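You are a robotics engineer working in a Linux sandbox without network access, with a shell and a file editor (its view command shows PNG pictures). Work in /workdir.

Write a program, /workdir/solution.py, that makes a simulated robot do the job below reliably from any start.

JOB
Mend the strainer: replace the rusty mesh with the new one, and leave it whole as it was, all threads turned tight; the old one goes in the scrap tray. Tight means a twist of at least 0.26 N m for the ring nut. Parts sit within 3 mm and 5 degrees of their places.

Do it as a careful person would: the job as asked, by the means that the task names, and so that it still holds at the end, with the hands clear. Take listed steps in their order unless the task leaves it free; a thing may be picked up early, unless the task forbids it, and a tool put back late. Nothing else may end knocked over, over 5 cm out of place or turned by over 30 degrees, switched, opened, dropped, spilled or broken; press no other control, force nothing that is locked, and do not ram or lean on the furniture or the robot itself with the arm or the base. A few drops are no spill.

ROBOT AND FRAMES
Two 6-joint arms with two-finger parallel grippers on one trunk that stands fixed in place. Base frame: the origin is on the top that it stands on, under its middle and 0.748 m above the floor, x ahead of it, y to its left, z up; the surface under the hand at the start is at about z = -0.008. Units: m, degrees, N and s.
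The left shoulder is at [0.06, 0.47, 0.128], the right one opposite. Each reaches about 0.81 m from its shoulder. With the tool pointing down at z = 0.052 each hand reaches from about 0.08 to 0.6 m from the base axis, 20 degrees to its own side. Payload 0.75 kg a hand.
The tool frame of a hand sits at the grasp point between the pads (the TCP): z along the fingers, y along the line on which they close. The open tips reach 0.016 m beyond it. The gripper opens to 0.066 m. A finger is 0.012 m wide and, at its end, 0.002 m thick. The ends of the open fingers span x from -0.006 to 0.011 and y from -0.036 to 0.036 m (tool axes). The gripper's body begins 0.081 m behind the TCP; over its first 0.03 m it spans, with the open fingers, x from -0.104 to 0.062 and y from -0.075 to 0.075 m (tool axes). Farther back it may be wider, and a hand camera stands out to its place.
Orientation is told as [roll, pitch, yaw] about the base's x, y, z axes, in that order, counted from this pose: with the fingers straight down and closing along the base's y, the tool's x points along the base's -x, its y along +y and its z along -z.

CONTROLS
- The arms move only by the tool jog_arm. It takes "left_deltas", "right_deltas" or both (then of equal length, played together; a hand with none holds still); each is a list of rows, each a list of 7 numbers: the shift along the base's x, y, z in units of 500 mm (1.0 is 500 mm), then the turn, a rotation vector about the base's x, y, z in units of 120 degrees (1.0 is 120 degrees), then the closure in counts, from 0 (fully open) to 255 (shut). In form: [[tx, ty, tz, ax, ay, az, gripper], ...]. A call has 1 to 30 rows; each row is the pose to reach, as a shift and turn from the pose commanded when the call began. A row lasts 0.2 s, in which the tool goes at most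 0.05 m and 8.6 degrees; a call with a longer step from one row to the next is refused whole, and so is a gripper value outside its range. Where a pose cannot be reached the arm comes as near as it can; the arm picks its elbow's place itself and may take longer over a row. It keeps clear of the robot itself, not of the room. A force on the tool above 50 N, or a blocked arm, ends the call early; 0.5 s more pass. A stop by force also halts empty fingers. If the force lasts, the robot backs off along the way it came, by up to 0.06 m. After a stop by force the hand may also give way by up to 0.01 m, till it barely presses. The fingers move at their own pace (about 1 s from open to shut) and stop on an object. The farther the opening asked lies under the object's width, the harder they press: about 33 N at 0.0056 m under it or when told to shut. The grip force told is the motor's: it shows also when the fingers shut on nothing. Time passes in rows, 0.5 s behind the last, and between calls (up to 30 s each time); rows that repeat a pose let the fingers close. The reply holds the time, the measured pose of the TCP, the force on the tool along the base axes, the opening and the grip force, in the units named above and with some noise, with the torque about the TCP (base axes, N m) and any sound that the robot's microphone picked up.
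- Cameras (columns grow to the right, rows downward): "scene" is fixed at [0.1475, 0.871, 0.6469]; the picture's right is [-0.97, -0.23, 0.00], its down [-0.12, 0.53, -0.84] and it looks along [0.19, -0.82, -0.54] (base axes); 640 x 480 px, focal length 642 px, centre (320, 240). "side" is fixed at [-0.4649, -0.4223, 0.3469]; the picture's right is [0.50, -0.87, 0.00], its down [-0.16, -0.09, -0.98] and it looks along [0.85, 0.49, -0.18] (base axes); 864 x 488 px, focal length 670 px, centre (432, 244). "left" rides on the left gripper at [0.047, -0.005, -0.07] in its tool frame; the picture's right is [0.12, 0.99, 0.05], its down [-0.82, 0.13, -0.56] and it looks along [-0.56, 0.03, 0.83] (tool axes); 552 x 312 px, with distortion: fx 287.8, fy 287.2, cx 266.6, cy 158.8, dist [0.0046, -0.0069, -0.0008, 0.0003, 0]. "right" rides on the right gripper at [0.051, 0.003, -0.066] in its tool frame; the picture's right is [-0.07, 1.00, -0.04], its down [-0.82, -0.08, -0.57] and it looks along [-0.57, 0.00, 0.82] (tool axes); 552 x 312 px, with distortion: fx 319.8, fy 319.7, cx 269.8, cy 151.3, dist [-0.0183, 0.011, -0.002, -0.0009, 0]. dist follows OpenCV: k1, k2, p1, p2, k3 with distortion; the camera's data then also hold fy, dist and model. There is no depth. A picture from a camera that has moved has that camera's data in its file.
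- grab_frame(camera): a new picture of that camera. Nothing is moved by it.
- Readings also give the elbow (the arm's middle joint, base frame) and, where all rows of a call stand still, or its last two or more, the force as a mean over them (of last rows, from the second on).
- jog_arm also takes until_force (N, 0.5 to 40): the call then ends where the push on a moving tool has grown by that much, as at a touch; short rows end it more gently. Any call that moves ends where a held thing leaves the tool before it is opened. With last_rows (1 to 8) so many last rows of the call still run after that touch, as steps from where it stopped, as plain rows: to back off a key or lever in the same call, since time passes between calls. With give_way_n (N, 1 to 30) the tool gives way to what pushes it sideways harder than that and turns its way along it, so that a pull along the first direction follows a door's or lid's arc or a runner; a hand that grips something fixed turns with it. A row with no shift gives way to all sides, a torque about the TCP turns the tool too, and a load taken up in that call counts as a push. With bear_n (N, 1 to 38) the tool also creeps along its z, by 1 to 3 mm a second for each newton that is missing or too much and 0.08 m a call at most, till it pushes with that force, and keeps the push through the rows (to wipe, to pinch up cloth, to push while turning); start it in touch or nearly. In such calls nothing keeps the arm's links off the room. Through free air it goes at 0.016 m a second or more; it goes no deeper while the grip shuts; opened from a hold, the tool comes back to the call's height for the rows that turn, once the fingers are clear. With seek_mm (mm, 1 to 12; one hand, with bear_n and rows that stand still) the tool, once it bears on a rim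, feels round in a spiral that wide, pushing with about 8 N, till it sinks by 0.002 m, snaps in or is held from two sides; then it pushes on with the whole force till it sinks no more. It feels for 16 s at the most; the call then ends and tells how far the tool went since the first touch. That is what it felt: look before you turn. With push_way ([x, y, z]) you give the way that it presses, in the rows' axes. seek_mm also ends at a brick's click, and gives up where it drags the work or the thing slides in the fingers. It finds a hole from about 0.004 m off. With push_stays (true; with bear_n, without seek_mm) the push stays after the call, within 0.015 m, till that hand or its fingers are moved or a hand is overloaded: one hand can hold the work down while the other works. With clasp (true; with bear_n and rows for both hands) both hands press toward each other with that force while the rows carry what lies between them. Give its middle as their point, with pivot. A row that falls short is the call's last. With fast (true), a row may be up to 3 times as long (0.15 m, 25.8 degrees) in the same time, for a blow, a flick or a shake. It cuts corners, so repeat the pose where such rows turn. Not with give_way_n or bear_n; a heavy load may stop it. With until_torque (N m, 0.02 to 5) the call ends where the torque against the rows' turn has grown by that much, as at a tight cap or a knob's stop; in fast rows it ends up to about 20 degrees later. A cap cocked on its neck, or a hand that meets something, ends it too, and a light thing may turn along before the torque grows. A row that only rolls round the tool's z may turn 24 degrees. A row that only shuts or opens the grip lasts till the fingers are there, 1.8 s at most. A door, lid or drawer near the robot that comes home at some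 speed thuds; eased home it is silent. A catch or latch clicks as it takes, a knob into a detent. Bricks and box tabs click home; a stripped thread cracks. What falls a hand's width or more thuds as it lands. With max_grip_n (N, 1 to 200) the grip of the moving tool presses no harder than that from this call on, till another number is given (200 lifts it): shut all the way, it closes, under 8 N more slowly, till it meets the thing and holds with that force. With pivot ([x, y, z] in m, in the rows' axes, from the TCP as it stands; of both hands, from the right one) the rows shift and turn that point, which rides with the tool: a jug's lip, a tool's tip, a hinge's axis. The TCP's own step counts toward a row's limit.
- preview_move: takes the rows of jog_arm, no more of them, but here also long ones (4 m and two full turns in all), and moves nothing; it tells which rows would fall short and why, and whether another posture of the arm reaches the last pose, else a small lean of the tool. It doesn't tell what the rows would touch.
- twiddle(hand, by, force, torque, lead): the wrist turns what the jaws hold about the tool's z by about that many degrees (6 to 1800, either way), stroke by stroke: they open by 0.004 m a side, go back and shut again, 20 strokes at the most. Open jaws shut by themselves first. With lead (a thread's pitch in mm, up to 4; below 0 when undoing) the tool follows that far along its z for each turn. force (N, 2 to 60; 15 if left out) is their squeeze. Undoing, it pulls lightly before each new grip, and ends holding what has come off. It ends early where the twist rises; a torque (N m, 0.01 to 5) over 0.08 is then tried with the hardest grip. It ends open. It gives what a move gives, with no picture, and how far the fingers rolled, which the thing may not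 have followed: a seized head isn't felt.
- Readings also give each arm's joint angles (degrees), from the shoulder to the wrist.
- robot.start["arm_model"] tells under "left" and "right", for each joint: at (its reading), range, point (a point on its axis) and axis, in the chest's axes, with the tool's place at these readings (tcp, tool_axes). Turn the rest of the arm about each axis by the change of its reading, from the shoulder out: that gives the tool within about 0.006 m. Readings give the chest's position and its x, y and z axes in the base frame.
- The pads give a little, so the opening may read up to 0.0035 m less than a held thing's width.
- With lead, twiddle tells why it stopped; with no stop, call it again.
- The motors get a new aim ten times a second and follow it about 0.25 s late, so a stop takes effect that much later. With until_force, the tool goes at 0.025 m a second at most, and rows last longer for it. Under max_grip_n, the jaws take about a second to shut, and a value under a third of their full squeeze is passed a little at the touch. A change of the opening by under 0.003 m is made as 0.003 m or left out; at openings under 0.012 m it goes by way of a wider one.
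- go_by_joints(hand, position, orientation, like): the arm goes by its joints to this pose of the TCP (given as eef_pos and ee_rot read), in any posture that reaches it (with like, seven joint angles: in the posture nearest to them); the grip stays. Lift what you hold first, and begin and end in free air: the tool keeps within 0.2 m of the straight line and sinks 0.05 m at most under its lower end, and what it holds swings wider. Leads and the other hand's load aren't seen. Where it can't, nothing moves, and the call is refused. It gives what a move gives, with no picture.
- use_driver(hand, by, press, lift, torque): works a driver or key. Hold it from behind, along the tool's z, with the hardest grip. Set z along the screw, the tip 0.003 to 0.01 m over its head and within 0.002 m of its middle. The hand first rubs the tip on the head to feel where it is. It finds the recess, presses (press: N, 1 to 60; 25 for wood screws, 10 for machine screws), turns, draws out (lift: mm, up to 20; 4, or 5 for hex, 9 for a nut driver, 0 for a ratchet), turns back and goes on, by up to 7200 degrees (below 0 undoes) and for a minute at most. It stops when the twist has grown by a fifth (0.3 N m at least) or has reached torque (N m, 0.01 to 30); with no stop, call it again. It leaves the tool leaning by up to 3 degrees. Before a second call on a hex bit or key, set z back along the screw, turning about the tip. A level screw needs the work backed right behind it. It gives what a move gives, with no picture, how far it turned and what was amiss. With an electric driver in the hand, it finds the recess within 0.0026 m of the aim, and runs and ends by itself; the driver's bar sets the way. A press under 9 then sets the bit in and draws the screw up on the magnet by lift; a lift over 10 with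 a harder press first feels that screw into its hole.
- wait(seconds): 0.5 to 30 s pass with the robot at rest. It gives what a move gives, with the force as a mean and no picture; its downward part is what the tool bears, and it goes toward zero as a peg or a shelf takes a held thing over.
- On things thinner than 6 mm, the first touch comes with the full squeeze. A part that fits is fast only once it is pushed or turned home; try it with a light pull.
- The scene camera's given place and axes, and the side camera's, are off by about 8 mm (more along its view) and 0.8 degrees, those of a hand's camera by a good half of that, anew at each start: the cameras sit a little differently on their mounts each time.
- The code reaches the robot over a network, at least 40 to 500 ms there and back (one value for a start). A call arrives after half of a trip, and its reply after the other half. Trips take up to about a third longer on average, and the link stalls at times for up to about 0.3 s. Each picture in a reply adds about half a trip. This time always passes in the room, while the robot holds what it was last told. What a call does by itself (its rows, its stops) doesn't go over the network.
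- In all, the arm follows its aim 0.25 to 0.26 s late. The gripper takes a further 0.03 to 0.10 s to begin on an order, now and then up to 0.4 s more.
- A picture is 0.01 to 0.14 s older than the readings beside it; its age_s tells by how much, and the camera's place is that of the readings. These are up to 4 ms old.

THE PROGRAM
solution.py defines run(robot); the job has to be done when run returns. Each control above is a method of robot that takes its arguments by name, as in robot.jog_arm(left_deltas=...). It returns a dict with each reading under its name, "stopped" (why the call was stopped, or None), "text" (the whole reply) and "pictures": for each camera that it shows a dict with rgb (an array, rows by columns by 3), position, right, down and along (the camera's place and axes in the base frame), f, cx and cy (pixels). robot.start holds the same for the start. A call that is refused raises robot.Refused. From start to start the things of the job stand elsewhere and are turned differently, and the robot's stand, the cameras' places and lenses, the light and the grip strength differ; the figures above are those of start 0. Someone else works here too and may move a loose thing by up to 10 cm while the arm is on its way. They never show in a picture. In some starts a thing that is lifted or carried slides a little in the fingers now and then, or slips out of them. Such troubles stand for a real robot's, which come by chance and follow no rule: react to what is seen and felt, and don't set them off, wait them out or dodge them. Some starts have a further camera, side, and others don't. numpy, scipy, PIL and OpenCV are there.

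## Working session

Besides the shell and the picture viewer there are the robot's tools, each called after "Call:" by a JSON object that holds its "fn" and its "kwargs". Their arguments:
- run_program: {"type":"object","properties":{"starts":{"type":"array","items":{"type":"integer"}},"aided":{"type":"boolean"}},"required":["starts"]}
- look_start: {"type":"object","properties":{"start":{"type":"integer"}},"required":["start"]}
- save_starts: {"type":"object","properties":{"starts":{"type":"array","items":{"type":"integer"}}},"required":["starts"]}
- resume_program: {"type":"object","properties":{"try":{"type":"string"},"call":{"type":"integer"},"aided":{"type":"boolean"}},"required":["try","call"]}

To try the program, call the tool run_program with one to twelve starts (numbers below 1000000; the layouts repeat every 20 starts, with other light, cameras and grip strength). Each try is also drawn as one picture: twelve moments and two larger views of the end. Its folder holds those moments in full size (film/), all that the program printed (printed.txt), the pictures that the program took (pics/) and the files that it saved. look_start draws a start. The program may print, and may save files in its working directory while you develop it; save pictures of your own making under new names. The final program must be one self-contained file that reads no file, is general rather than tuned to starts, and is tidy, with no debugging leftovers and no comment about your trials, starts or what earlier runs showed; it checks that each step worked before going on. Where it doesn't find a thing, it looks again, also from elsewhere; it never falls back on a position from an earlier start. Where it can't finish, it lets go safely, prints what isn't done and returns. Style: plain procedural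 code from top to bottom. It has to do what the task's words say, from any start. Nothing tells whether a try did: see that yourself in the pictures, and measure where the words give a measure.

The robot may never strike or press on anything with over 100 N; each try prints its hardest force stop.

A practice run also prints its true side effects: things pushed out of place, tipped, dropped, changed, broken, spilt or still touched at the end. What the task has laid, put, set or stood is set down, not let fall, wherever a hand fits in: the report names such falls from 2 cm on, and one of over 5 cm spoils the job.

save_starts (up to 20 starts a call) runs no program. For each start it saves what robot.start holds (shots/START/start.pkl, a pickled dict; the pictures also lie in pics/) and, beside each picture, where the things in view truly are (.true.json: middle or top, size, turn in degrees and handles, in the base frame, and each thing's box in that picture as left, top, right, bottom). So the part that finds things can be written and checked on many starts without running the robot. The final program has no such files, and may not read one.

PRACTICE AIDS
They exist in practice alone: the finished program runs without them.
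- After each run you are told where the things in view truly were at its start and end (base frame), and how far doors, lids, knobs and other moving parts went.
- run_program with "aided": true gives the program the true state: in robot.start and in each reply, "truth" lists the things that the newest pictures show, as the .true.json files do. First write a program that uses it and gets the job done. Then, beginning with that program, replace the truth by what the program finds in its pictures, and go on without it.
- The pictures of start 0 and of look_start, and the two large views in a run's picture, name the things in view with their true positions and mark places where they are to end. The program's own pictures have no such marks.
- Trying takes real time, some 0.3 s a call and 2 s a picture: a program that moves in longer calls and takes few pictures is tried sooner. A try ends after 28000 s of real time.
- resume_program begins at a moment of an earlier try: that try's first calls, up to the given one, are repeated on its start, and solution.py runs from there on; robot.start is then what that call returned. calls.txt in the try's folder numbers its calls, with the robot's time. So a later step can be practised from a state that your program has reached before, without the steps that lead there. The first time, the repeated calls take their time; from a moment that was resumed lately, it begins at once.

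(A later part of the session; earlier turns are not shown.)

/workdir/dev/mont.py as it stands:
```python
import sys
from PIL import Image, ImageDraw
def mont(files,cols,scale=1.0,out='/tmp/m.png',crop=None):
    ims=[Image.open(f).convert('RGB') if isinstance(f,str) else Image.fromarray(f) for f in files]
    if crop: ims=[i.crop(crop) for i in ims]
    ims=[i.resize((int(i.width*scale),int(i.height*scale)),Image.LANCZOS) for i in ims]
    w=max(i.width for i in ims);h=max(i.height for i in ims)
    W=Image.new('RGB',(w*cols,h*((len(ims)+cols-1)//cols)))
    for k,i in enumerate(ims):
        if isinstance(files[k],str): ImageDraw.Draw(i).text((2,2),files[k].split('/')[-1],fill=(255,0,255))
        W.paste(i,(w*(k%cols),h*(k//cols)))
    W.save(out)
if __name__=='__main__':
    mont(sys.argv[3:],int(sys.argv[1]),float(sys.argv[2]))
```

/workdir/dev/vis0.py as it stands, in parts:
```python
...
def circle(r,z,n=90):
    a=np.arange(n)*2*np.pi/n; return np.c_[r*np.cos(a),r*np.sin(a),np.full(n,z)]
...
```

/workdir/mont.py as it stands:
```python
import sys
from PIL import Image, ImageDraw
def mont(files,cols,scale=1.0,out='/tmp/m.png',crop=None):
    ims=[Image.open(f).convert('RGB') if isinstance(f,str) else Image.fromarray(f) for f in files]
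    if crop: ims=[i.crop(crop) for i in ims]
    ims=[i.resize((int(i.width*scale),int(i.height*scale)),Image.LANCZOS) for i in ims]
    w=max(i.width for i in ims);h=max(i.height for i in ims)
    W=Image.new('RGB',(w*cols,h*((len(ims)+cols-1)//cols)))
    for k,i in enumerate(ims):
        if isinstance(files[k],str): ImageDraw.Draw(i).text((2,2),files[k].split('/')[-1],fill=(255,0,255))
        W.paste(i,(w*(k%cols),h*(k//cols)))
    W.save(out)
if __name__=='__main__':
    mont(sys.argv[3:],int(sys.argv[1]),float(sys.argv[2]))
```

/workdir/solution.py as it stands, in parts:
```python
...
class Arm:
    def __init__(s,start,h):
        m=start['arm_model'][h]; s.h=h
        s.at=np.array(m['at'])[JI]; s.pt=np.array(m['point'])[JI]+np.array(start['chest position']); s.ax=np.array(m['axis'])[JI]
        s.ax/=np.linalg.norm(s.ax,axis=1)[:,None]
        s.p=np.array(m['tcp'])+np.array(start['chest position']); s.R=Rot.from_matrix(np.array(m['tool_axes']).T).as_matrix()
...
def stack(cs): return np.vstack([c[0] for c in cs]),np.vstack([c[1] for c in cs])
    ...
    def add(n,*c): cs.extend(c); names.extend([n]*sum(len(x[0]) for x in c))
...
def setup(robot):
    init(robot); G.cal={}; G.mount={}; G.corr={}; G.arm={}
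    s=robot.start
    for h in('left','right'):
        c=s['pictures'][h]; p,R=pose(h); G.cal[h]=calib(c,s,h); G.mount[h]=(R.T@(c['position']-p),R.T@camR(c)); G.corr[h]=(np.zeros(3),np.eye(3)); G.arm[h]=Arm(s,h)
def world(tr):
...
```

```bash
cd /workdir; mkdir -p v2; cat > v2/a_motion.py <<'E'
import types

import cv2
import numpy as np
from scipy.optimize import least_squares
from scipy.spatial.transform import Rotation

# Lengths are in millimetres and angles in degrees throughout.
HANDS = ("left", "right")
JOINTS = [0, 1, 3, 4, 5, 6]
DOWN = np.diag([-1.0, 1.0, -1.0])
UP = np.array([0.0, 0.0, 1.0])
WRIST_REACH = 597.0

# Lead of each joint's aim over its reading while the joint runs forward or backward.
LEAD_FORWARD = np.array([0.15, -0.25, 0.05, 0.1, 0.18, 0.2])
LEAD_BACKWARD = np.array([-0.15, -1.75, -0.75, -0.1, -0.14, -0.2])
LEAD_MIDDLE = (LEAD_FORWARD + LEAD_BACKWARD) / 2

S = types.SimpleNamespace()


class Trouble(Exception):
    """A step could not be done."""


# ---------------------------------------------------------------- geometry

def turn(vector):
    return Rotation.from_rotvec(vector, degrees=True).as_matrix()


def turn_of(matrix):
    return Rotation.from_matrix(matrix).as_rotvec(degrees=True)


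def about_z(angle):
    return turn([0, 0, angle])


def norm(vector):
    return float(np.linalg.norm(vector))


def wrap(angle, period=360):
    return (angle + period / 2) % period - period / 2


def bearing(vector):
    return float(np.degrees(np.arctan2(vector[1], vector[0])))


# ---------------------------------------------------------------- arm model

def arm_model(start, hand):
    data = start["arm_model"][hand]
    chest = np.array(start["chest position"])
    axes = np.array(data["axis"])[JOINTS]
    return types.SimpleNamespace(
        at=np.array(data["at"])[JOINTS],
        points=(np.array(data["point"])[JOINTS] + chest) * 1000,
        axes=axes / np.linalg.norm(axes, axis=1)[:, None],
        tcp=(np.array(data["tcp"]) + chest) * 1000,
        tool=Rotation.from_matrix(np.array(data["tool_axes"]).T).as_matrix())


def forward(hand, angles):
    """Tool place, tool axes and Jacobian (per radian) at these joint angles."""
    arm = S.arm[hand]
    R, t, axes, points = np.eye(3), np.zeros(3), [], []
    for axis, point, step in zip(arm.axes, arm.points, turn(arm.axes * (angles - arm.at)[:, None])):
        axes.append(R @ axis)
        points.append(R @ point + t)
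        t, R = t + R @ (point - step @ point), R @ step
    p = R @ arm.tcp + t
    return p, R @ arm.tool, np.hstack([np.cross(axes, p - np.array(points)), axes]).T


def inverse(hand, p, R, angles):
    angles = np.array(angles, float)
    weight = np.array([1, 1, 1, 1000, 1000, 1000.0])
    for _ in range(40):
        p0, R0, J = forward(hand, angles)
        error = np.r_[p - p0, np.radians(turn_of(R @ R0.T))] * weight
        if np.abs(error).max() < 0.005:
            break
        J = J * weight[:, None]
        step = np.degrees(np.linalg.solve(J.T @ J + np.eye(6), J.T @ error))
        angles += step * min(1, 15 / max(np.abs(step).max(), 1e-9))
    return angles


def shoulder(hand):
    return S.arm[hand].points[1]


def stretch(hand, p, R=DOWN):
    """Distance from the shoulder to the wrist with the tool at this pose."""
    arm = S.arm[hand]
    length = (arm.tcp - arm.points[4]) @ arm.tool[:, 2]
    return norm(p - length * R[:, 2] - shoulder(hand))


# ---------------------------------------------------------------- readings

def read_pose(hand):
    angles = S.reply[hand + "_ee_rot"]
    return np.array(S.reply[hand + "_eef_pos"]) * 1000, Rotation.from_euler("xyz", angles, degrees=True).as_matrix() @ DOWN


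def read_joints(hand):
    return inverse(hand, *read_pose(hand), np.array(S.reply[hand + "_joint angles"])[JOINTS])


def place(hand):
    return read_pose(hand)[0]


def opening(hand):
    return S.reply[hand + "_width"] * 1000


def support(hand):
    """Upward force on the tool."""
    return S.reply[hand + "_contact_force"][2]


def lean(hand, p):
    """Turn from the tool axes as read to the true ones; it swings with the arm."""
    swing = about_z(bearing(p - shoulder(hand)))
    return swing @ S.lean[hand] @ swing.T


def tool_axes(hand):
    p, R = read_pose(hand)
    return lean(hand, p) @ R


# ---------------------------------------------------------------- moving

def play(hand, poses, **options):
    """Aim the hand at these poses, one row each."""
    for first in range(0, len(poses), 30):
        p0, R0 = S.aim[hand]
        part = poses[first:first + 30]
        rows = [[*((p - p0) / 500).tolist(), *(turn_of(R @ R0.T) / 120).tolist(), S.closure[hand]] for p, R in part]
        S.reply = S.robot.jog_arm(**{hand + "_deltas": rows}, **options)
        S.aim[hand] = part[-1]
        if S.reply["stopped"]:
            S.aim[hand] = forward(hand, read_joints(hand) + LEAD_MIDDLE)[:2]
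            return False
    return True


def lead(hand):
    angles = read_joints(hand)
    return inverse(hand, *S.aim[hand], angles) - angles


def glide(hand, p, R, step=30.0, free=True):
    """Go straight to a pose (R: true axes), giving each joint the lead that its friction needs."""
    p = np.array(p, float)
    R = lean(hand, p).T @ R
    if stretch(hand, p, R) > WRIST_REACH:
        raise Trouble("a pose is out of reach")
    p0, R0 = read_pose(hand)
    swing = turn_of(R @ R0.T)
    count = int(max(1, np.ceil(norm(p - p0) / step), np.ceil(norm(swing) / 6)))
    path = [read_joints(hand)]
    for part in np.arange(1, count + 1) / count:
        path.append(inverse(hand, p0 + part * (p - p0), turn(part * swing) @ R0, path[-1]))
    extra = lead(hand)
    aims, mark = [], path[0]
    for before, angles in zip(path, path[1:]):
        run = angles - mark
        extra = np.where(run > 0.12, np.maximum(np.minimum(extra, LEAD_FORWARD + 0.5), LEAD_FORWARD), extra)
        extra = np.where(run < -0.12, np.minimum(np.maximum(extra, LEAD_BACKWARD - 0.5), LEAD_BACKWARD), extra)
        mark = np.where(np.abs(run) > 0.12, angles, mark)
        aims += [angles + extra] if aims else [before + extra, angles + extra]
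    poses = [S.aim[hand]]
    for angles in aims:
        (pa, Ra), (pb, Rb, _) = poses[-1], forward(hand, angles)
        swing = turn_of(Rb @ Ra.T)
        count = int(max(1, np.ceil(norm(pb - pa) / 48), np.ceil(norm(swing) / 8.3)))
        poses += [(pa + part * (pb - pa), turn(part * swing) @ Ra) for part in np.arange(1, count + 1) / count]
    done = play(hand, poses[1:])
    if done and free:
        angles, extra = read_joints(hand), lead(hand)
        run = path[-1] - path[max(0, len(path) - 3)]
        usual = np.where(run > 0, LEAD_FORWARD + 0.05, LEAD_BACKWARD - 0.05)
        extra = np.where(np.abs(run) > 1.5, (extra + usual) / 2, extra)
        extra = np.clip(extra, LEAD_BACKWARD - 0.7, LEAD_FORWARD + 0.5)
        S.aim[hand] = forward(hand, angles + extra)[:2]
    return done


def settle(hand, p, R, across=0.7, height=2.0, tries=6, step=30.0):
    """Glide until the reading is at the pose."""
    for _ in range(tries):
        glide(hand, p, R, step)
        miss = place(hand) - p
        if norm(miss[:2]) < across and abs(miss[2]) < height and norm(turn_of(tool_axes(hand) @ R.T)) < 1.2:
            return True
    return False


def nudge(hand, shift, step=5.0, rest=0, **options):
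    """Shift the aim, whatever the tool meets."""
    p, R = S.aim[hand]
    count = int(max(1, np.ceil(norm(shift) / step)))
    parts = [*(np.arange(1, count + 1) / count), *[1] * rest]
    return play(hand, [(p + part * np.array(shift, float), R) for part in parts], **options)


def slacken(hand, bias=0.0):
    """Put every joint's aim in its friction band: bias 0 is the middle, 1 ready to sink, -1 ready to rise."""
    extra = LEAD_MIDDLE + bias * np.array([0, 1, 0, 0, 0, 0]) * (LEAD_FORWARD - LEAD_MIDDLE)
    play(hand, [forward(hand, read_joints(hand) + extra)[:2]] * 2)


def grip(hand, closure, **options):
    S.closure[hand] = int(closure)
    nudge(hand, [0, 0, 0], rest=1, **options)
    return opening(hand)


def roll(hand, angle, step=20.0, rise=0.0, **options):
    """Turn the wrist alone; positive is anticlockwise seen from above."""
    p, R = S.aim[hand]
    count = int(np.ceil(abs(angle) / step))
    return play(hand, [(p + part * rise * UP, turn(-R[:, 2] * angle * part) @ R)
                       for part in np.arange(1, count + 1) / count], **options)

E
cat > v2/b_vision.py <<'E'

# ---------------------------------------------------------------- cameras

def camera_axes(picture):
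    return Rotation.from_matrix(np.array([picture["right"], picture["down"], picture["along"]]).T).as_matrix()


def project(picture, points):
    """Pixels of points given in the camera's axes."""
    depth = np.maximum(points[..., 2], 1e-3)
    x, y = points[..., 0] / depth, points[..., 1] / depth
    k1, k2, p1, p2, k3 = picture.get("dist", np.zeros(5))
    r2 = np.minimum(x * x + y * y, 2.5)
    scale = 1 + k1 * r2 + k2 * r2 ** 2 + k3 * r2 ** 3
    x, y = (x * scale + 2 * p1 * x * y + p2 * (r2 + 2 * x * x), y * scale + p1 * (r2 + 2 * y * y) + 2 * p2 * x * y)
    return np.stack([picture["f"] * x + picture["cx"] - 0.5, picture.get("fy", picture["f"]) * y + picture["cy"] - 0.5], -1)


def profiles(image, pixels, normals, reach):
    """Slope of the image along a short line through each pixel."""
    offsets = np.arange(-reach - 1, reach + 1.01, 0.5)
    spots = (pixels[:, None] + offsets[None, :, None] * normals[:, None]).astype(np.float32)
    values = cv2.remap(image, spots[..., 0], spots[..., 1], cv2.INTER_LINEAR, borderMode=cv2.BORDER_REPLICATE)
    return offsets[2:-2], (values[:, 4:] - values[:, :-4]) / 2


def peaks(offsets, slopes):
    index, rows = np.clip(slopes.argmax(1), 1, len(offsets) - 2), np.arange(len(slopes))
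    a, b, c = slopes[rows, index - 1], slopes[rows, index], slopes[rows, index + 1]
    fine = np.clip(0.5 * (a - c) / np.minimum(a - 2 * b + c, -1e-6), -1, 1)
    return offsets[index] + 0.5 * fine, np.where((b >= a) & (b >= c), b, 0)


# Three edges of a finger in the tool's axes, and the part of each that the camera sees.
FINGER_EDGES = np.array([[[-17.96, 4.61, -30], [-0.83, -0.12, 17]],
                         [[-2, 0.01, 15.14], [8, 0.15, 15.44]],
                         [[7.93, 0.94, 17], [17.42, 21.69, -30]]])
FINGER_SPANS = [np.linspace(0, 0.93, 20), np.linspace(0.25, 0.75, 6), np.linspace(0.05, 0.8, 20)]
FINGER_OUTLINE = np.array([[-27, 7, -55], [-2, -0.3, 16.5], [8.6, -0.3, 16.5], [8.6, 1.5, 16.5],
                           [21, 29, -46], [21, 90, -46], [-27, 90, -55]])


def calibrate(hand, picture):
    """Find how the hand's camera truly sits from the fingers in its picture."""
    p, R = read_pose(hand)
    spot, axes = R.T @ (np.array(picture["position"]) * 1000 - p), R.T @ camera_axes(picture)
    S.told_mount[hand] = spot, axes
    points, tangents = [], []
    for side in (-1, 1):
        for edge, span in zip(FINGER_EDGES, FINGER_SPANS):
            a, b = (edge + [0, opening(hand) / 2, 0]) * [1, side, 1]
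            points.append(a + span[:, None] * (b - a))
            tangents.append(np.tile(side * (b - a) / norm(b - a), (len(span), 1)))
    points, tangents = np.vstack(points), np.vstack(tangents)
    image = np.log(cv2.GaussianBlur(picture["rgb"].astype(np.float32).mean(2), (0, 0), 0.7) + 40)

    def seen(x, where):
        return project(picture, (where - spot - x[:3]) @ (turn(x[3:]) @ axes))

    x, spread = np.zeros(6), np.array([4, 4, 4, 0.3, 0.3, 0.3])
    for reach in (30, 25, 18, 12, 8, 4, 3, 2, 2):
        pixels = seen(x, points)
        along = seen(x, points + 0.1 * tangents) - pixels
        normals = along[:, ::-1] * [1, -1] / np.linalg.norm(along, axis=1)[:, None]
        offset, strength = peaks(*profiles(image, pixels, normals, reach))
        good = (strength > 0.08) & (pixels > 4).all(1) & (pixels < np.array(image.shape[::-1]) - 5).all(1)
        found = pixels + offset[:, None] * normals
        x = least_squares(lambda y: np.r_[((seen(y, points) - found) * normals).sum(1)[good] / max(0.5, reach / 5), y / spread],
                          x, loss="soft_l1").x
    S.mount[hand] = spot + x[:3], turn(x[3:]) @ axes


def make_view(hand, picture, width):
    """A hand camera's picture with the camera's place and axes, and where the fingers hide the scene."""
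    told_spot, told_axes = S.told_mount[hand]
    spot, axes = S.mount[hand]
    R = camera_axes(picture) @ told_axes.T
    p = np.array(picture["position"]) * 1000 - R @ told_spot
    tool = lean(hand, p) @ R
    fingers = np.zeros(picture["rgb"].shape[:2], np.uint8)
    plain = {key: value for key, value in picture.items() if key != "dist"}
    for side in (-1, 1):
        outline = (FINGER_OUTLINE + [0, width / 2, 0]) * [1, side, 1]
        cv2.fillPoly(fingers, [np.round(project(plain, (outline - spot) @ axes)).astype(np.int32)], 1)
    return types.SimpleNamespace(
        hand=hand, picture=picture, tcp=p, tool=tool, eye=p + tool @ spot, axes=tool @ axes,
        hidden=cv2.dilate(fingers, np.ones((7, 7))) > 0,
        image=np.log(cv2.GaussianBlur(picture["rgb"].astype(np.float32), (0, 0), 0.8) + 50) * 150)


def look(hand):
    return make_view(hand, S.robot.grab_frame(camera=hand)["pictures"][hand], opening(hand))


def pixels_of(view, points):
    return project(view.picture, (np.asarray(points, float) - view.eye) @ view.axes)


def rays_of(view, pixels):
    picture = view.picture
    matrix = np.array([[picture["f"], 0, picture["cx"]], [0, picture.get("fy", picture["f"]), picture["cy"]], [0, 0, 1.0]])
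    flat = cv2.undistortPoints(np.asarray(pixels, float).reshape(-1, 1, 2) + 0.5, matrix,
                               np.array(picture.get("dist", np.zeros(5)), float)).reshape(-1, 2)
    return np.c_[flat, np.ones(len(flat))] @ view.axes.T


def spots_at(view, pixels, height):
    """Where the rays through these pixels meet a level plane."""
    rays = rays_of(view, pixels)
    return view.eye + rays * ((height - view.eye[2]) / np.minimum(rays[:, 2], -1e-3))[:, None]


# ---------------------------------------------------------------- edge models

def rim(radius, z, count=48):
    angles = np.arange(count) * 2 * np.pi / count
    return (np.c_[radius * np.cos(angles), radius * np.sin(angles), np.full(count, z)],
            np.c_[-np.sin(angles), np.cos(angles), np.zeros(count)])


def segment(a, b, count):
    a, b = np.array(a, float), np.array(b, float)
    return np.linspace(a, b, count + 2)[1:-1], np.tile((b - a) / norm(b - a), (count, 1))


def flanks(radius, z0, z1, eye, count=8):
    """The two outline edges of an upright cylinder."""
    distance = norm(eye[:2])
    if distance < radius * 1.02:
        return []
    angles = np.arctan2(eye[1], eye[0]) + np.array([-1, 1]) * np.arccos(radius / distance)
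    return [segment([x, y, z0], [x, y, z1], count) for x, y in zip(radius * np.cos(angles), radius * np.sin(angles))]


def covered(points, eye, solids, margin=0.15):
    """Which points lie behind one of these upright cylinders (radius, bottom, top)."""
    result, way = np.zeros(len(points), bool), eye - points
    way[:, 2] += 1e-9
    for radius, z0, z1 in solids:
        a, b = (z0 + margin - points[:, 2]) / way[:, 2], (z1 - margin - points[:, 2]) / way[:, 2]
        low, high = np.maximum(np.minimum(a, b), 0), np.minimum(np.maximum(a, b), 1)
        nearest = np.clip(-(points[:, :2] * way[:, :2]).sum(1) / (way[:, :2] ** 2).sum(1), low, high)
        result |= (low < high) & (np.linalg.norm(points[:, :2] + nearest[:, None] * way[:, :2], axis=1) < radius - margin)
    return result


def join(curves):
    return np.vstack([points for points, _ in curves]), np.vstack([tangents for _, tangents in curves])


def head_edges(eye):
    """Foot plate, body and pipe ends of the head; its x runs along the pipes."""
    curves = [rim(26.8, 5.3, 40), *flanks(26.8, 5.3, 40, eye, 4)]
    for side in (-1, 1):
        curves += [segment([-45.5, side * 40, 5.3], [45.5, side * 40, 5.3], 20),
                   segment([side * 54.6, -31, 5.3], [side * 54.6, 31, 5.3], 16)]
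    corner, tangents = rim(9.1, 5.3, 16)
    slanted = (np.abs(corner[:, :2]) > 0.1).all(1)
    curves.append((corner[slanted] + np.sign(corner[slanted]) * [45.5, 30.9, 0], tangents[slanted]))
    centre, lay, stand = np.array([0, 0, 24.7]), [1, 2, 0], [2, 0, 1]
    pipe_eye = (eye - centre)[lay]
    corners = np.radians(60 * np.arange(7))
    corners = np.c_[17 * np.cos(corners), 17 * np.sin(corners), np.zeros(7)]
    pipes = []
    for side in (-1, 1):
        pipes += [*flanks(12.75, side * 28, side * 40.6, pipe_eye, 4), *flanks(10.4, side * 52, side * 66, pipe_eye, 4),
                  rim(10.1, side * 66, 24)]
        for a, b in zip(corners, corners[1:]):
            pipes += [segment(a + side * 40.6 * UP, a + side * 52 * UP, 3),
                      *[segment(a + side * x * UP, b + side * x * UP, 4) for x in (40.6, 52)]]
    points, tangents = join(curves + [(p[:, stand] + centre, t[:, stand]) for p, t in pipes])
    solids = [(12.75, -40.6, 40.6), (10.1, -66, 66), (14.7, 40.6, 52), (14.7, -52, -40.6)]
    keep = ~covered((points - centre)[:, lay], pipe_eye, solids, 0.05) & ~covered(points, eye, [(26.8, 5.3, 45)])
    return points[keep], tangents[keep]


def edges_of(stack, eye, others=()):
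    """Visible edges of parts stacked on one axis, given as {name: height of its foot}."""
    curves, solids = [], []
    for name, foot in stack.items():
        shape = SHAPES[name]
        if name == "head":
            curves.append(head_edges(eye))
        curves += [rim(radius, foot + z, count) for radius, z, count in shape["rims"]]
        for radius, z0, z1, count in shape["flanks"]:
            curves += flanks(radius, foot + z0, foot + z1, eye, count)
        solids += [(radius, foot + z0, foot + z1) for radius, z0, z1 in shape["solids"]]
    points, tangents = join(curves)
    keep = ~covered(points, eye, solids)
    return points[keep], tangents[keep]


def track(view, stack, origin, axes, spread, pivot=0.0, search=True):
    """Fit a stack's edges to the picture, from a guess with this spread (shift and turn, in the stack's axes)."""
    picture, spread, centre = view.picture, np.array(spread, float), pivot * UP
    height, width = view.hidden.shape

    def pose(x):
        R = axes @ turn(x[3:])
        return origin + axes @ (centre + x[:3]) - R @ centre, R

    def seen(x, points):
        p, R = pose(x)
        return pixels_of(view, points @ R.T + p)

    def measure(x, reach):
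        p, R = pose(x)
        points, tangents = edges_of(stack, (view.eye - p) @ R)
        pixels = seen(x, points)
        keep = (pixels > 3).all(1) & (pixels < [width - 4, height - 4]).all(1)
        keep[keep] = ~view.hidden[pixels[keep, 1].astype(int), pixels[keep, 0].astype(int)]
        points, pixels = points[keep], pixels[keep]
        if len(points) < 12:
            return None
        along = seen(x, points + 0.05 * tangents[keep]) - pixels
        along /= np.linalg.norm(along, axis=1)[:, None] + 1e-12
        normals = along[:, ::-1] * [1, -1]
        lines = [profiles(view.image, pixels + side * along, normals, reach) for side in (-1.2, 0, 1.2)]
        J = np.array([((seen(x + step, points) - pixels) * normals).sum(1) * 100 for step in np.eye(6) / 100]).T
        return lines[0][0], np.linalg.norm(sum(slopes for _, slopes in lines) / 3, axis=2), J

    x, lost = np.zeros(6), types.SimpleNamespace(origin=origin, axes=axes, match=0.0, count=0)
    if search:
        found = measure(x, 45)
        if found is None:
            return lost
        offsets, slopes, J = found
        merit = slopes / (slopes + 12)
        merit -= cv2.blur(merit, (25, 1))
        random, trials, rows = np.random.default_rng(0), np.zeros((1, 6)), np.arange(len(J))
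        for count, blur, scale in ((6000, 5, 1), (3000, 3.6, 0.4), (2000, 2.4, 0.16), (1500, 1.6, 0.064)):
            soft = cv2.GaussianBlur(merit, (0, 1), sigmaX=blur, sigmaY=0.01)
            trials = trials[random.integers(len(trials), size=count)] + random.normal(size=(count, 6)) * spread * scale
            index = np.clip(np.round((trials @ J.T - offsets[0]) * 2).astype(int), 0, len(offsets) - 1)
            score = soft[rows, index].mean(1) - 0.001 * ((trials / spread) ** 2).sum(1)
            trials = trials[np.argsort(-score)[:count // 100]]
        x = trials[0]
    for reach in (3, 2.5, 2, 1.5):
        found = measure(x, reach)
        if found is None:
            return lost
        offsets, slopes, J = found
        offset, strength = peaks(offsets, slopes)
        step, scale = np.zeros(6), reach / 4
        for _ in range(4):
            miss = J @ step - offset
            weight = (strength > 4) * strength / (strength + 8) / (scale ** 2 + miss ** 2) / 2
            step -= np.linalg.solve(J.T @ (J * weight[:, None]) + np.diag(spread ** -2), J.T @ (weight * miss) + (x + step) / spread ** 2)
        x = x + step
    p, R = pose(x)
    return types.SimpleNamespace(origin=p, axes=R, count=len(J), match=float(np.mean((strength > 4) & (np.abs(J @ step - offset) < 0.7))))

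E
cat > v2/c_shapes.py <<'E'

# Each part as rims (radius, height, points), flanks (radius, from, to, points) and opaque cylinders, from its foot up.
SHAPES = {
    "head": dict(rims=[], flanks=[], solids=[(23, 40, 60)]),
    "ring": dict(rims=[(28.4, 19.2, 72), (20.5, 19.2, 48), (28.25, -0.5, 48)], flanks=[], solids=[(28.4, -0.5, 19.2)]),
    "bowl": dict(rims=[(9.2, 83.7, 36), (9.2, 79.6, 36), (3.95, 95.7, 20)], flanks=[(3.95, 83.7, 95.7, 5)],
                 solids=[(9.2, 79.6, 83.7), (3.95, 83.7, 95.7), (17, 10, 76)]),
    "knob": dict(rims=[(24, 12.4, 48), (24, -2.3, 48)], flanks=[(24, -2.3, 12.4, 4)], solids=[(24, -2.3, 12.4)]),
    "mesh": dict(rims=[(12.5, 55, 36), (9, 55, 28), (12.5, 0, 36)], flanks=[(12.5, 0, 55, 12)], solids=[(12.5, 0, 55)]),
}
SEATS = {"head": 0, "mesh": 46, "plug": 93, "bowl": 50, "ring": 46.8, "knob": 134}


def begin(robot):
    S.robot, S.reply = robot, robot.start
    S.arm = {hand: arm_model(robot.start, hand) for hand in HANDS}
    S.lean = {hand: np.eye(3) for hand in HANDS}
    S.closure = {hand: 0 for hand in HANDS}
    S.aim = {hand: forward(hand, read_joints(hand) + LEAD_FORWARD)[:2] for hand in HANDS}
    S.mount, S.told_mount, S.head, S.heading = {}, {}, {}, {}


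def sight_head(hand, stack, spread=(2.5, 2.5, 1.5, 0.4, 0.4, 2), view=None):
    """Refresh the head's place and, as the head stands upright, the lean of the hand."""
    view = view or look(hand)
    fit = track(view, stack, S.head[hand], about_z(S.heading[hand]), spread, pivot=60)
    if fit.match > 0.35:
        level = turn(np.degrees(np.cross(fit.axes[:, 2], UP)))
        swing = about_z(bearing(view.tcp - shoulder(hand)))
        S.lean[hand] = swing.T @ level @ swing @ S.lean[hand]
        S.head[hand] = view.tcp + level @ (fit.origin - view.tcp)
        S.heading[hand] = bearing(fit.axes[:, 0])
    return fit

E
cat > v2/dbg.py <<'E'

import pickle, copy
np.set_printoptions(suppress=True, precision=1, linewidth=200)
LOG = []
_look = look
def look(hand):
    r = S.robot.grab_frame(camera=hand)
    v = make_view(hand, r['pictures'][hand], opening(hand))
    LOG.append(dict(hand=hand, picture=v.picture, width=opening(hand), truth=r.get('truth'), reply={k: x for k, x in S.reply.items() if k not in ('pictures', 'truth', 'arm_model')}, tag=getattr(S, 'tag', ''),
                    state=copy.deepcopy({k: x for k, x in vars(S).items() if k not in ('robot', 'reply')})))
    return v
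def thing(r, n):
    return [t for t in r['truth'] if t['name'] == n][0]
def rep(h, tag=''):
    r = S.reply; R = tool_axes(h)
    print(tag, 't', r['t'], place(h) - S.head.get(h, 0), Rotation.from_matrix(R @ DOWN).as_euler('xyz', degrees=True), 'F', r[h + '_contact_force'], 'T', r[h + '_ft_torque'], 'w', r[h + '_width'], 'g', r[h + '_gripper_force'], r['stopped'] or '', r.get('heard', ''))
def peek(names, cams=('side',)):
    seen = set()
    for cam in cams:
        r = S.robot.grab_frame(camera=cam)
        for t in r['truth']:
            if any(n in t['name'] for n in names) and t['name'] not in seen: seen.add(t['name']); print('    T', t['name'], t['centre'], t['yaw'], t['tilt'], t['foot_top_z'])
def state():
    print('STATE', repr({k: getattr(S, k) for k in ('lean', 'head', 'heading', 'mount', 'told_mount')}).replace('array', 'np.array')) if 0 else None
def run(robot):
    try: main(robot)
    finally: pickle.dump(LOG, open('log.pkl', 'wb'))
E
cat > v2/xlib.py <<'E'
def level(yaw=0): return about_z(yaw) @ DOWN
def at(h,z,dx=0,dy=0): return S.head[h]+[dx,dy,z]
def st(*n): return {k:SEATS[k] for k in ('head',)+n}
def servo(h,stack,z,R,n=2,tag=''):
    settle(h,at(h,z),R,across=1.5,tries=3)
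    for i in range(n):
        f=sight_head(h,stack); e=place(h)-at(h,z); print('   servo',tag,z,e,round(f.match,2),f.count,turn_of(S.lean[h]))
        if norm(e[:2])<.9 and abs(e[2])<2: break
        settle(h,at(h,z),R)
def lower(h,z,f=6.5,d=2.5):
    slacken(h,1); o=[]
    while place(h)[2]>S.head[h][2]+z:
        nudge(h,[0,0,-d],rest=1); o.append('%.1f/%.1f/%.1f'%(S.aim[h][0][2]-place(h)[2],place(h)[2]-S.head[h][2],support(h)))
        if support(h)>f: break
    print('  lower',*o); rep(h,'low')
def pull(h,mm,d=3):
    slacken(h,-1); o=[]
    for k in range(int(mm/d)):
        nudge(h,[0,0,d],rest=1); o.append('%.1f/%.1f/%.1f%s'%(S.aim[h][0][2]-place(h)[2],place(h)[2]-S.head[h][2],support(h),S.reply.get('heard','')))
    print('  pull',*o); rep(h,'pulled')
def put(h,dx,dy,z,zup,R):
    glide(h,np.r_[place(h)[:2],S.head[h][2]+zup],R,step=15); S.tag='carry'; look(h); glide(h,at(h,zup,dx,dy),R); glide(h,at(h,z+9,dx,dy),R); lower(h,z-12); S.tag='put'; look(h); slacken(h); p=place(h); grip(h,0); S.tag='letgo'; look(h)
    glide(h,p+[0,0,45],R,step=10); S.tag='putup'; look(h); glide(h,at(h,zup,dx,dy),R); S.tag='puthigh'; look(h); S.tag=''
    return p
E
cat > v2/x1.py <<'E'
def main(robot):
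    begin(robot); h='left'; V=level()
    for k in HANDS: calibrate(k,robot.start['pictures'][k])
    hd=thing(robot.start,'strainer head'); S.head[h]=np.r_[hd['centre'][:2],hd['foot_top_z'][0]]*1000+[6,12,0]; S.heading[h]=hd['yaw']
    glide('right',[250,-250,200],V)
    glide(h,at(h,200,-50),V); f=sight_head(h,st('ring','bowl','knob'),(6,6,4,3,3,3)); print(f.match,turn_of(S.lean[h]),S.head)
    servo(h,st('ring','bowl','knob'),175,V); servo(h,st('ring','bowl','knob'),152,V)
    slacken(h); grip(h,255); rep(h); pull(h,15)
    print('KNOB',put(h,100,170,18,190,V))
    glide(h,at(h,175),V); servo(h,st('ring','bowl'),120,V); servo(h,st('ring','bowl'),77,V,3)
    slacken(h); roll(h,-170); rep(h)
    for k in range(5):
        grip(h,255); rep(h,'grip'); roll(h,270); rep(h); peek(['ring','head'])
        grip(h,0); roll(h,-270 if k<4 else -100)
    peek(['ring','head','bowl']); rep(h); look(h)
    glide(h,at(h,130),V,step=10); servo(h,st('bowl'),120,V); slacken(h); grip(h,255); rep(h,'bowl'); S.tag='bowlgrip'; look(h)
    pull(h,24); peek(['ring','head','bowl','plug','rusty'])
    glide(h,at(h,160),V,step=5); rep(h); peek(['ring','head','bowl','plug','rusty'])
    glide(h,at(h,205),V,step=5); rep(h); peek(['ring','head','bowl','plug','rusty']); 
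    print('BOWL',put(h,10,170,70,205,V)); peek(['ring','head','bowl','plug','rusty'],('scene',))
    S.tag='plug'
    glide(h,at(h,190,-40),V); look(h); servo(h,st(),150,V); servo(h,st(),120,V)
E
cat > mk2.sh <<'E'
cat v2/a_motion.py v2/b_vision.py v2/c_shapes.py v2/dbg.py v2/xlib.py v2/$1.py > solution.py; python3 -m py_compile solution.py
E
sh mk2.sh x1
```

```text
(no output)
```

Call:
{"fn": "run_program", "kwargs": {"starts": [0], "aided": true}}

```text
start 0: the program ran to its end; ended at 189 s after 144 calls; force stops 0; side effects: none; picture: runs/012_start0/film.png
truly, at the start (base frame, m): new mesh middle [0.179, -0.057, 0.028], turned 170.0 degrees; swirl plug middle [0.251, 0.028, 0.104], turned -91.0 degrees; strainer bowl middle [0.251, 0.028, 0.098], turned -91.0 degrees; ring nut middle [0.251, 0.028, 0.057], turned -91.0 degrees; drain knob middle [0.251, 0.028, 0.142], turned -91.0 degrees; rusty mesh middle [0.251, 0.028, 0.074], turned -91.0 degrees; scrap top [0.351, -0.157, 0.004], turned 83.0 degrees; strainer head middle [0.251, 0.028, 0.03], turned -91.0 degrees; strainer board middle [0.312, 0.033, -0.004], turned -95.0 degrees; scrap tray middle [0.351, -0.157, 0.011], turned 83.0 degrees; teal t-shirt middle [0.581, -0.168, 0.024], its own corners (two of the hem, then the upper outer ends) [[0.66, -0.171, -0.006], [0.587, -0.172, -0.006], [0.541, -0.065, -0.007], [0.628, -0.249, -0.007]], the middle of its top edge [0.499, -0.137, -0.003], 20% lying open; strainer leaflet middle [0.627, 0.222, 0.125], turned -100.0 degrees
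truly, at the end (base frame, m): new mesh middle [0.179, -0.057, 0.028], turned 170.0 degrees; swirl plug middle [0.251, 0.031, 0.104], turned -89.0 degrees; strainer bowl middle [0.264, 0.206, 0.048], turned -89.0 degrees; ring nut middle [0.264, 0.206, 0.01], turned 176.0 degrees; drain knob middle [0.358, 0.199, 0.008], turned -91.0 degrees; rusty mesh middle [0.251, 0.031, 0.074], turned -89.0 degrees; scrap top [0.351, -0.157, 0.004], turned 83.0 degrees; strainer head middle [0.251, 0.031, 0.03], turned -89.0 degrees; strainer board middle [0.312, 0.033, -0.004], turned -95.0 degrees; scrap tray middle [0.351, -0.157, 0.011], turned 83.0 degrees; folded teal t-shirt middle [0.517, -0.446, 0.028], turned 85.0 degrees; teal t-shirt middle [0.581, -0.168, 0.024], its own corners (two of the hem, then the upper outer ends) [[0.66, -0.171, -0.006], [0.587, -0.172, -0.006], [0.541, -0.065, -0.007], [0.628, -0.249, -0.007]], the middle of its top edge [0.499, -0.137, -0.003], 20% lying open; folded teal t-shirt middle [0.516, -0.441, 0.006], turned 84.0 degrees; linen tray middle [0.517, -0.443, -0.002], turned 85.0 degrees; strainer leaflet middle [0.627, 0.222, 0.125], turned -100.0 degrees
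2]
    T strainer head [0.251, 0.031, 0.03] -89.0 0 [0.0, 0.06]
 t 126.5 [ 2.2 -0.1 79.2] [-0.1 -0.5  0.4] F [1.0, -1.4, -0.3] T [0.0, -0.01, -0.01] w 0.066 g 0.1  
   servo  120 [-1.3 -1.   1.7] 0.69 258 [ 2.  -3.9  0. ]
   servo  120 [-0.5  0.5  0.2] 0.65 256 [ 2. -4.  0.]
bowl t 135.9 [ -0.1   0.4 119.8] [ 0.  -0.4  0. ] F [0.4, -0.6, 0.2] T [-0.07, 0.04, -0.01] w 0.0381 g 32.7  
  pull 17.0/121.9/-3.6 18.9/123.0/-2.9 19.6/125.3/-4.0 20.3/127.6/-2.9 22.2/128.7/-3.1 23.1/130.8/-4.5 22.8/134.1/-3.5 21.7/138.2/-3.0
pulled t 147.0 [  1.1   0.5 138.2] [ 0.8 -0.3  0. ] F [-0.1, 0.5, -3.0] T [-0.11, -0.02, -0.03] w 0.0381 g 32.4  
    T swirl plug [0.252, 0.031, 0.104] -89.0 0 [0.093, 0.116]
    T strainer bowl [0.253, 0.032, 0.116] -89.0 1 [0.068, 0.164]
    T ring nut [0.252, 0.031, 0.075] 177.0 1 [0.065, 0.085]
    T rusty mesh [0.252, 0.031, 0.074] -89.0 0 [0.046, 0.102]
    T strainer head [0.251, 0.031, 0.03] -89.0 0 [0.0, 0.06]
 t 149.6 [  0.2   1.7 157.8] [ 0.5 -0.1  0. ] F [0.3, 1.0, -3.9] T [-0.1, -0.08, 0.0] w 0.0381 g 32.5  
    T swirl plug [0.251, 0.031, 0.104] -89.0 0 [0.093, 0.115]
    T strainer bowl [0.252, 0.033, 0.137] -89.0 0 [0.089, 0.185]
    T ring nut [0.251, 0.032, 0.095] 177.0 0 [0.085, 0.105]
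    T rusty mesh [0.251, 0.031, 0.074] -89.0 0 [0.046, 0.101]
    T strainer head [0.251, 0.031, 0.03] -89.0 0 [0.0, 0.06]
 t 153.0 [  0.1  -1.1 207.2] [-0.2  0.   0.2] F [-2.3, 6.0, -4.2] T [-0.08, -0.04, 0.03] w 0.0381 g 32.8  
    T swirl plug [0.251, 0.031, 0.104] -89.0 0 [0.093, 0.115]
    T strainer bowl [0.252, 0.03, 0.185] -88.0 1 [0.137, 0.233]
    T ring nut [0.251, 0.029, 0.144] 178.0 1 [0.134, 0.154]
    T rusty mesh [0.251, 0.031, 0.074] -89.0 0 [0.046, 0.101]
    T strainer head [0.251, 0.031, 0.03] -89.0 0 [0.0, 0.06]
  lower 2.4/74.9/1.4 2.2/72.6/0.4 2.2/70.1/4.0 -0.3/70.1/10.5
low t 165.1 [ 10.  173.9  70.1] [-0.2 -0.5  0.1] F [-0.2, 0.4, 10.5] T [0.36, 0.17, 0.05] w 0.0381 g 32.7  
BOWL [267.5 216.9  70. ]
    T swirl plug [0.251, 0.031, 0.104] -89.0 0 [0.093, 0.115]
    T strainer bowl [0.264, 0.206, 0.048] -89.0 0 [0.0, 0.095]
    T ring nut [0.264, 0.206, 0.01] 176.0 0 [0.0, 0.019]
    T rusty mesh [0.251, 0.031, 0.074] -89.0 0 [0.046, 0.101]
    T strainer head [0.251, 0.031, 0.03] -89.0 0 [0.0, 0.06]
   servo  150 [ 1.6  0.3 -4.1] 0.73 182 [ 1.8 -4.   0. ]
   servo  150 [ 0.  -0.6  0.1] 0.69 183 [ 1.7 -4.   0. ]
   servo  120 [-0.8  1.4 -4.4] 0.68 184 [ 1.6 -4.2  0. ]
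   servo  120 [0.1 0.5 0.9] 0.66 183 [ 1.6 -4.2  0. ]
```

```bash
cd /workdir; head -c 6500 runs/012_start0/printed.txt
```

```text
0.7183462532299741 [ 2.2 -3.9 -0. ] {'left': array([259.4,  41.6,  -1.3])}
   servo  175 [ 3.3  2.2 -1.3] 0.69 248 [ 1.7 -3.8  0. ]
   servo  175 [-0.   0.7 -2. ] 0.65 273 [ 1.8 -3.8  0. ]
   servo  152 [-0.  -0.4  0.2] 0.65 290 [ 1.9 -3.8  0. ]
 t 12.4 [  0.4  -0.2 150.4] [ 0.2 -0.4 -0.2] F [-0.2, 1.0, -0.2] T [-0.11, -0.03, 0.01] w 0.0468 g 33.1  
  pull 19.4/150.2/0.3 22.0/150.6/-0.6 22.3/153.3/-1.8pop 22.5/156.1/-2.9 23.4/158.2/-3.3
pulled t 19.4 [  0.6   1.  158.2] [ 0.7 -0.5 -0.3] F [-1.1, 0.8, -3.3] T [-0.11, 0.0, 0.01] w 0.0468 g 32.7  
  lower 1.6/31.1/1.3 1.0/29.2/1.7 0.8/26.9/0.8 0.2/25.0/0.9 0.2/22.5/1.4 0.8/19.4/1.9 -0.8/18.5/6.0 -3.3/18.5/8.1
low t 36.5 [103.5 168.5  18.5] [-0.9 -1.   0.4] F [-0.7, 0.1, 8.1] T [0.26, 0.17, 0.05] w 0.0468 g 32.7  
KNOB [360.6 208.4  17.1]
   servo  120 [ 1.4  0.1 -4.2] 0.61 325 [ 2.  -4.2  0. ]
   servo  120 [ 0.6  1.1 -1.2] 0.64 331 [ 2.1 -4.3  0. ]
   servo  77 [-0.2 -1.2 -2.2] 0.65 195 [ 2.  -3.8  0. ]
   servo  77 [ 0.1 -0.   0.8] 0.61 218 [ 2.1 -3.8  0. ]
 t 73.7 [ 0.7  1.9 77.2] [  -0.2   -0.1 -169.6] F [-0.8, 3.5, -1.4] T [-0.01, -0.05, 0.0] w 0.0657 g 0.1  
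grip t 75.6 [ 0.4  1.7 77.2] [  -0.1   -0.3 -169.8] F [-2.0, 3.1, -0.7] T [0.13, -0.08, 0.03] w 0.0546 g 33.0  
 t 79.2 [-0.5  0.4 78. ] [-0.2 -0.3 99.3] F [-2.3, 4.4, -0.1] T [-0.03, -0.2, -0.06] w 0.0542 g 32.4  
    T ring nut [0.25, 0.032, 0.058] 177.0 0 [0.049, 0.068]
    T strainer head [0.25, 0.032, 0.03] -91.0 0 [0.0, 0.061]
grip t 86.5 [ 1.6  2.2 77.9] [  -0.3   -0.2 -169.7] F [-0.6, 3.3, 1.9] T [-0.33, 0.02, 0.0] w 0.0542 g 33.3  
 t 90.1 [-0.1 -2.2 79.4] [-0.3  0.5 98.9] F [-2.1, -0.9, 0.8] T [-0.15, -0.58, -0.05] w 0.0542 g 32.8  
    T ring nut [0.25, 0.03, 0.06] 86.0 0 [0.05, 0.07]
    T strainer head [0.25, 0.03, 0.031] -88.0 0 [0.0, 0.061]
grip t 96.8 [ 1.5  1.  78.7] [   0.1   -0.1 -170. ] F [-1.4, 2.1, 0.1] T [-0.16, 0.0, 0.01] w 0.0542 g 32.5  
 t 100.4 [-0.4 -0.5 79.4] [-0.2  0.2 98.9] F [-2.0, -0.1, 0.0] T [-0.16, -0.28, -0.06] w 0.0542 g 32.9  
    T ring nut [0.25, 0.032, 0.061] -6.0 0 [0.052, 0.071]
    T strainer head [0.25, 0.032, 0.03] -89.0 0 [0.0, 0.06]
grip t 108.3 [ 1.6  1.8 79.7] [  -0.    -0.2 -169.9] F [-0.1, 1.5, 0.8] T [0.04, -0.07, 0.0] w 0.0542 g 33.2  
 t 111.9 [ 0.4 -0.  80.6] [-0.3  0.  99.2] F [-2.1, 3.0, 0.4] T [-0.17, -0.24, -0.03] w 0.0542 g 33.1  
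    T ring nut [0.251, 0.032, 0.063] -97.0 0 [0.053, 0.072]
    T strainer head [0.251, 0.032, 0.03] -89.0 0 [0.0, 0.06]
grip t 119.1 [ 1.   1.5 79. ] [  -0.1   -0.2 -169.8] F [-0.3, 1.4, -0.4] T [-0.14, -0.17, -0.01] w 0.0542 g 32.7  
 t 122.7 [ 1.   0.4 79.4] [-0.2  0.  99.5] F [-0.5, -0.2, -0.5] T [-0.02, 0.03, 0.0] w 0.0542 g 32.4  
    T ring nut [0.252, 0.032, 0.063] 173.0 1 [0.053, 0.073]
    T strainer head [0.251, 0.031, 0.03] -89.0 0 [0.0, 0.06]
    T strainer bowl [0.252, 0.031, 0.098] -89.0 0 [0.05, 0.145]
    T ring nut [0.251, 0.031, 0.063] 173.0 0 [0.053, 0.072]
    T strainer head [0.251, 0.031, 0.03] -89.0 0 [0.0, 0.06]
 t 126.5 [ 2.2 -0.1 79.2] [-0.1 -0.5  0.4] F [1.0, -1.4, -0.3] T [0.0, -0.01, -0.01] w 0.066 g 0.1  
   servo  120 [-1.3 -1.   1.7] 0.69 258 [ 2.  -3.9  0. ]
   servo  120 [-0.5  0.5  0.2] 0.65 256 [ 2. -4.  0.]
bowl t 135.9 [ -0.1   0.4 119.8] [ 0.  -0.4  0. ] F [0.4, -0.6, 0.2] T [-0.07, 0.04, -0.01] w 0.0381 g 32.7  
  pull 17.0/121.9/-3.6 18.9/123.0/-2.9 19.6/125.3/-4.0 20.3/127.6/-2.9 22.2/128.7/-3.1 23.1/130.8/-4.5 22.8/134.1/-3.5 21.7/138.2/-3.0
pulled t 147.0 [  1.1   0.5 138.2] [ 0.8 -0.3  0. ] F [-0.1, 0.5, -3.0] T [-0.11, -0.02, -0.03] w 0.0381 g 32.4  
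    T swirl plug [0.252, 0.031, 0.104] -89.0 0 [0.093, 0.116]
    T strainer bowl [0.253, 0.032, 0.116] -89.0 1 [0.068, 0.164]
    T ring nut [0.252, 0.031, 0.075] 177.0 1 [0.065, 0.085]
    T rusty mesh [0.252, 0.031, 0.074] -89.0 0 [0.046, 0.102]
    T strainer head [0.251, 0.031, 0.03] -89.0 0 [0.0, 0.06]
 t 149.6 [  0.2   1.7 157.8] [ 0.5 -0.1  0. ] F [0.3, 1.0, -3.9] T [-0.1, -0.08, 0.0] w 0.0381 g 32.5  
    T swirl plug [0.251, 0.031, 0.104] -89.0 0 [0.093, 0.115]
    T strainer bowl [0.252, 0.033, 0.137] -89.0 0 [0.089, 0.185]
    T ring nut [0.251, 0.032, 0.095] 177.0 0 [0.085, 0.105]
    T rusty mesh [0.251, 0.031, 0.074] -89.0 0 [0.046, 0.101]
    T strainer head [0.251, 0.031, 0.03] -89.0 0 [0.0, 0.06]
 t 153.0 [  0.1  -1.1 207.2] [-0.2  0.   0.2] F [-2.3, 6.0, -4.2] T [-0.08, -0.04, 0.03] w 0.0381 g 32.8  
    T swirl plug [0.251, 0.031, 0.104] -89.0 0 [0.093, 0.115]
    T strainer bowl [0.252, 0.03, 0.185] -88.0 1 [0.137, 0.233]
    T ring nut [0.251, 0.029, 0.144] 178.0 1 [0.134, 0.154]
    T rusty mesh [0.251, 0.031, 0.074] -89.0 0 [0.046, 0.101]
    T strainer head [0.251, 0.031, 0.03] -89.0 0 [0.0, 0.06]
  lower 2.4/74.9/1.4 2.2/72.6/0.4 2.2/70.1/4.0 -0.3/70.1/10.5
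low t 165.1 [ 10.  173.9  70.1] [-0.2 -0.5  0.1] F [-0.2, 0.4, 10.5] T [0.36, 0.17, 0.05] w 0.0381 g 32.7  
BOWL [267.5 216.9  70. ]
    T swirl plug [0.251, 0.031, 0.104] -89.0 0 [0.093, 0.115]
    T strainer bowl [0.264, 0.206, 0.048] -89.0 0 [0.0, 0.095]
    T ring nut [0.264, 0.206, 0.01] 176.0 0 [0.0, 0.019]
    T rusty mesh [0.251, 0.031, 0.074] -89.0 0 [0.046, 0.101]
    T strainer head [0.251, 0.031, 0.03] -89.0 0 [0.0, 0.06]
   servo  150 [ 1.6  0.3 -4.1] 0.73 182 [ 1.8 -4.   0. ]
   servo  150 [ 0.  -0.6  0.1] 0.69 183 [ 1.7 -4.   0. ]
   servo  120 [-0.8  1.4 -4.4] 0.68 184 [ 1.6 -4.2  0. ]
   servo  120 [0.1 0.5 0.9] 0.66 183 [ 1.6 -4.2  0. ]
```

```bash
cd /workdir; cat > v2/pre.py <<'E'
import sys,glob,json,pickle
sys.path.insert(0,'/workdir')
for _f in('a_motion','b_vision','c_shapes'): exec(open('/workdir/v2/%s.py'%_f).read())
from mont import mont
np.set_printoptions(suppress=True,linewidth=200,precision=2)
def load(run): return pickle.load(open(glob.glob('/workdir/runs/%s*/log.pkl'%run)[0],'rb'))
def restore(L):
    import copy
    vars(S).update(copy.deepcopy(L['state'])); S.reply=L['reply']; return make_view(L['hand'],L['picture'],L['width'])
def big(rgb,s): return cv2.resize(rgb,None,fx=s,fy=s,interpolation=cv2.INTER_CUBIC)
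def draw(im,uv,col,s,r=1):
    for u in np.reshape(uv,(-1,2)):
        if np.isfinite(u).all() and abs(u).max()<3000: cv2.circle(im,tuple(np.round(((u+.5)*s-.5)*8).astype(int)),int(8*r),col,-1,cv2.LINE_AA,3)
def label(im,t): cv2.putText(im,str(t),(3,14),0,.5,(255,0,255),1,cv2.LINE_AA); return im
E
cat > /tmp/a.py <<'E'
exec(open('/workdir/v2/pre.py').read())
L=load('012')
print([(i,l['tag']) for i,l in enumerate(L)])
mont([label(l['picture']['rgb'].copy(),(i,l['tag'])) for i,l in enumerate(L) if l['tag'] or i in(0,3,12)][:21],3)
E
rm -f /tmp/m.png; python3 /tmp/a.py
```

```text
[(0, ''), (1, ''), (2, ''), (3, ''), (4, 'carry'), (5, 'put'), (6, 'letgo'), (7, 'putup'), (8, 'puthigh'), (9, ''), (10, ''), (11, ''), (12, ''), (13, ''), (14, ''), (15, ''), (16, 'bowlgrip'), (17, 'carry'), (18, 'put'), (19, 'letgo'), (20, 'putup'), (21, 'puthigh'), (22, 'plug'), (23, 'plug'), (24, 'plug'), (25, 'plug'), (26, 'plug')]
```

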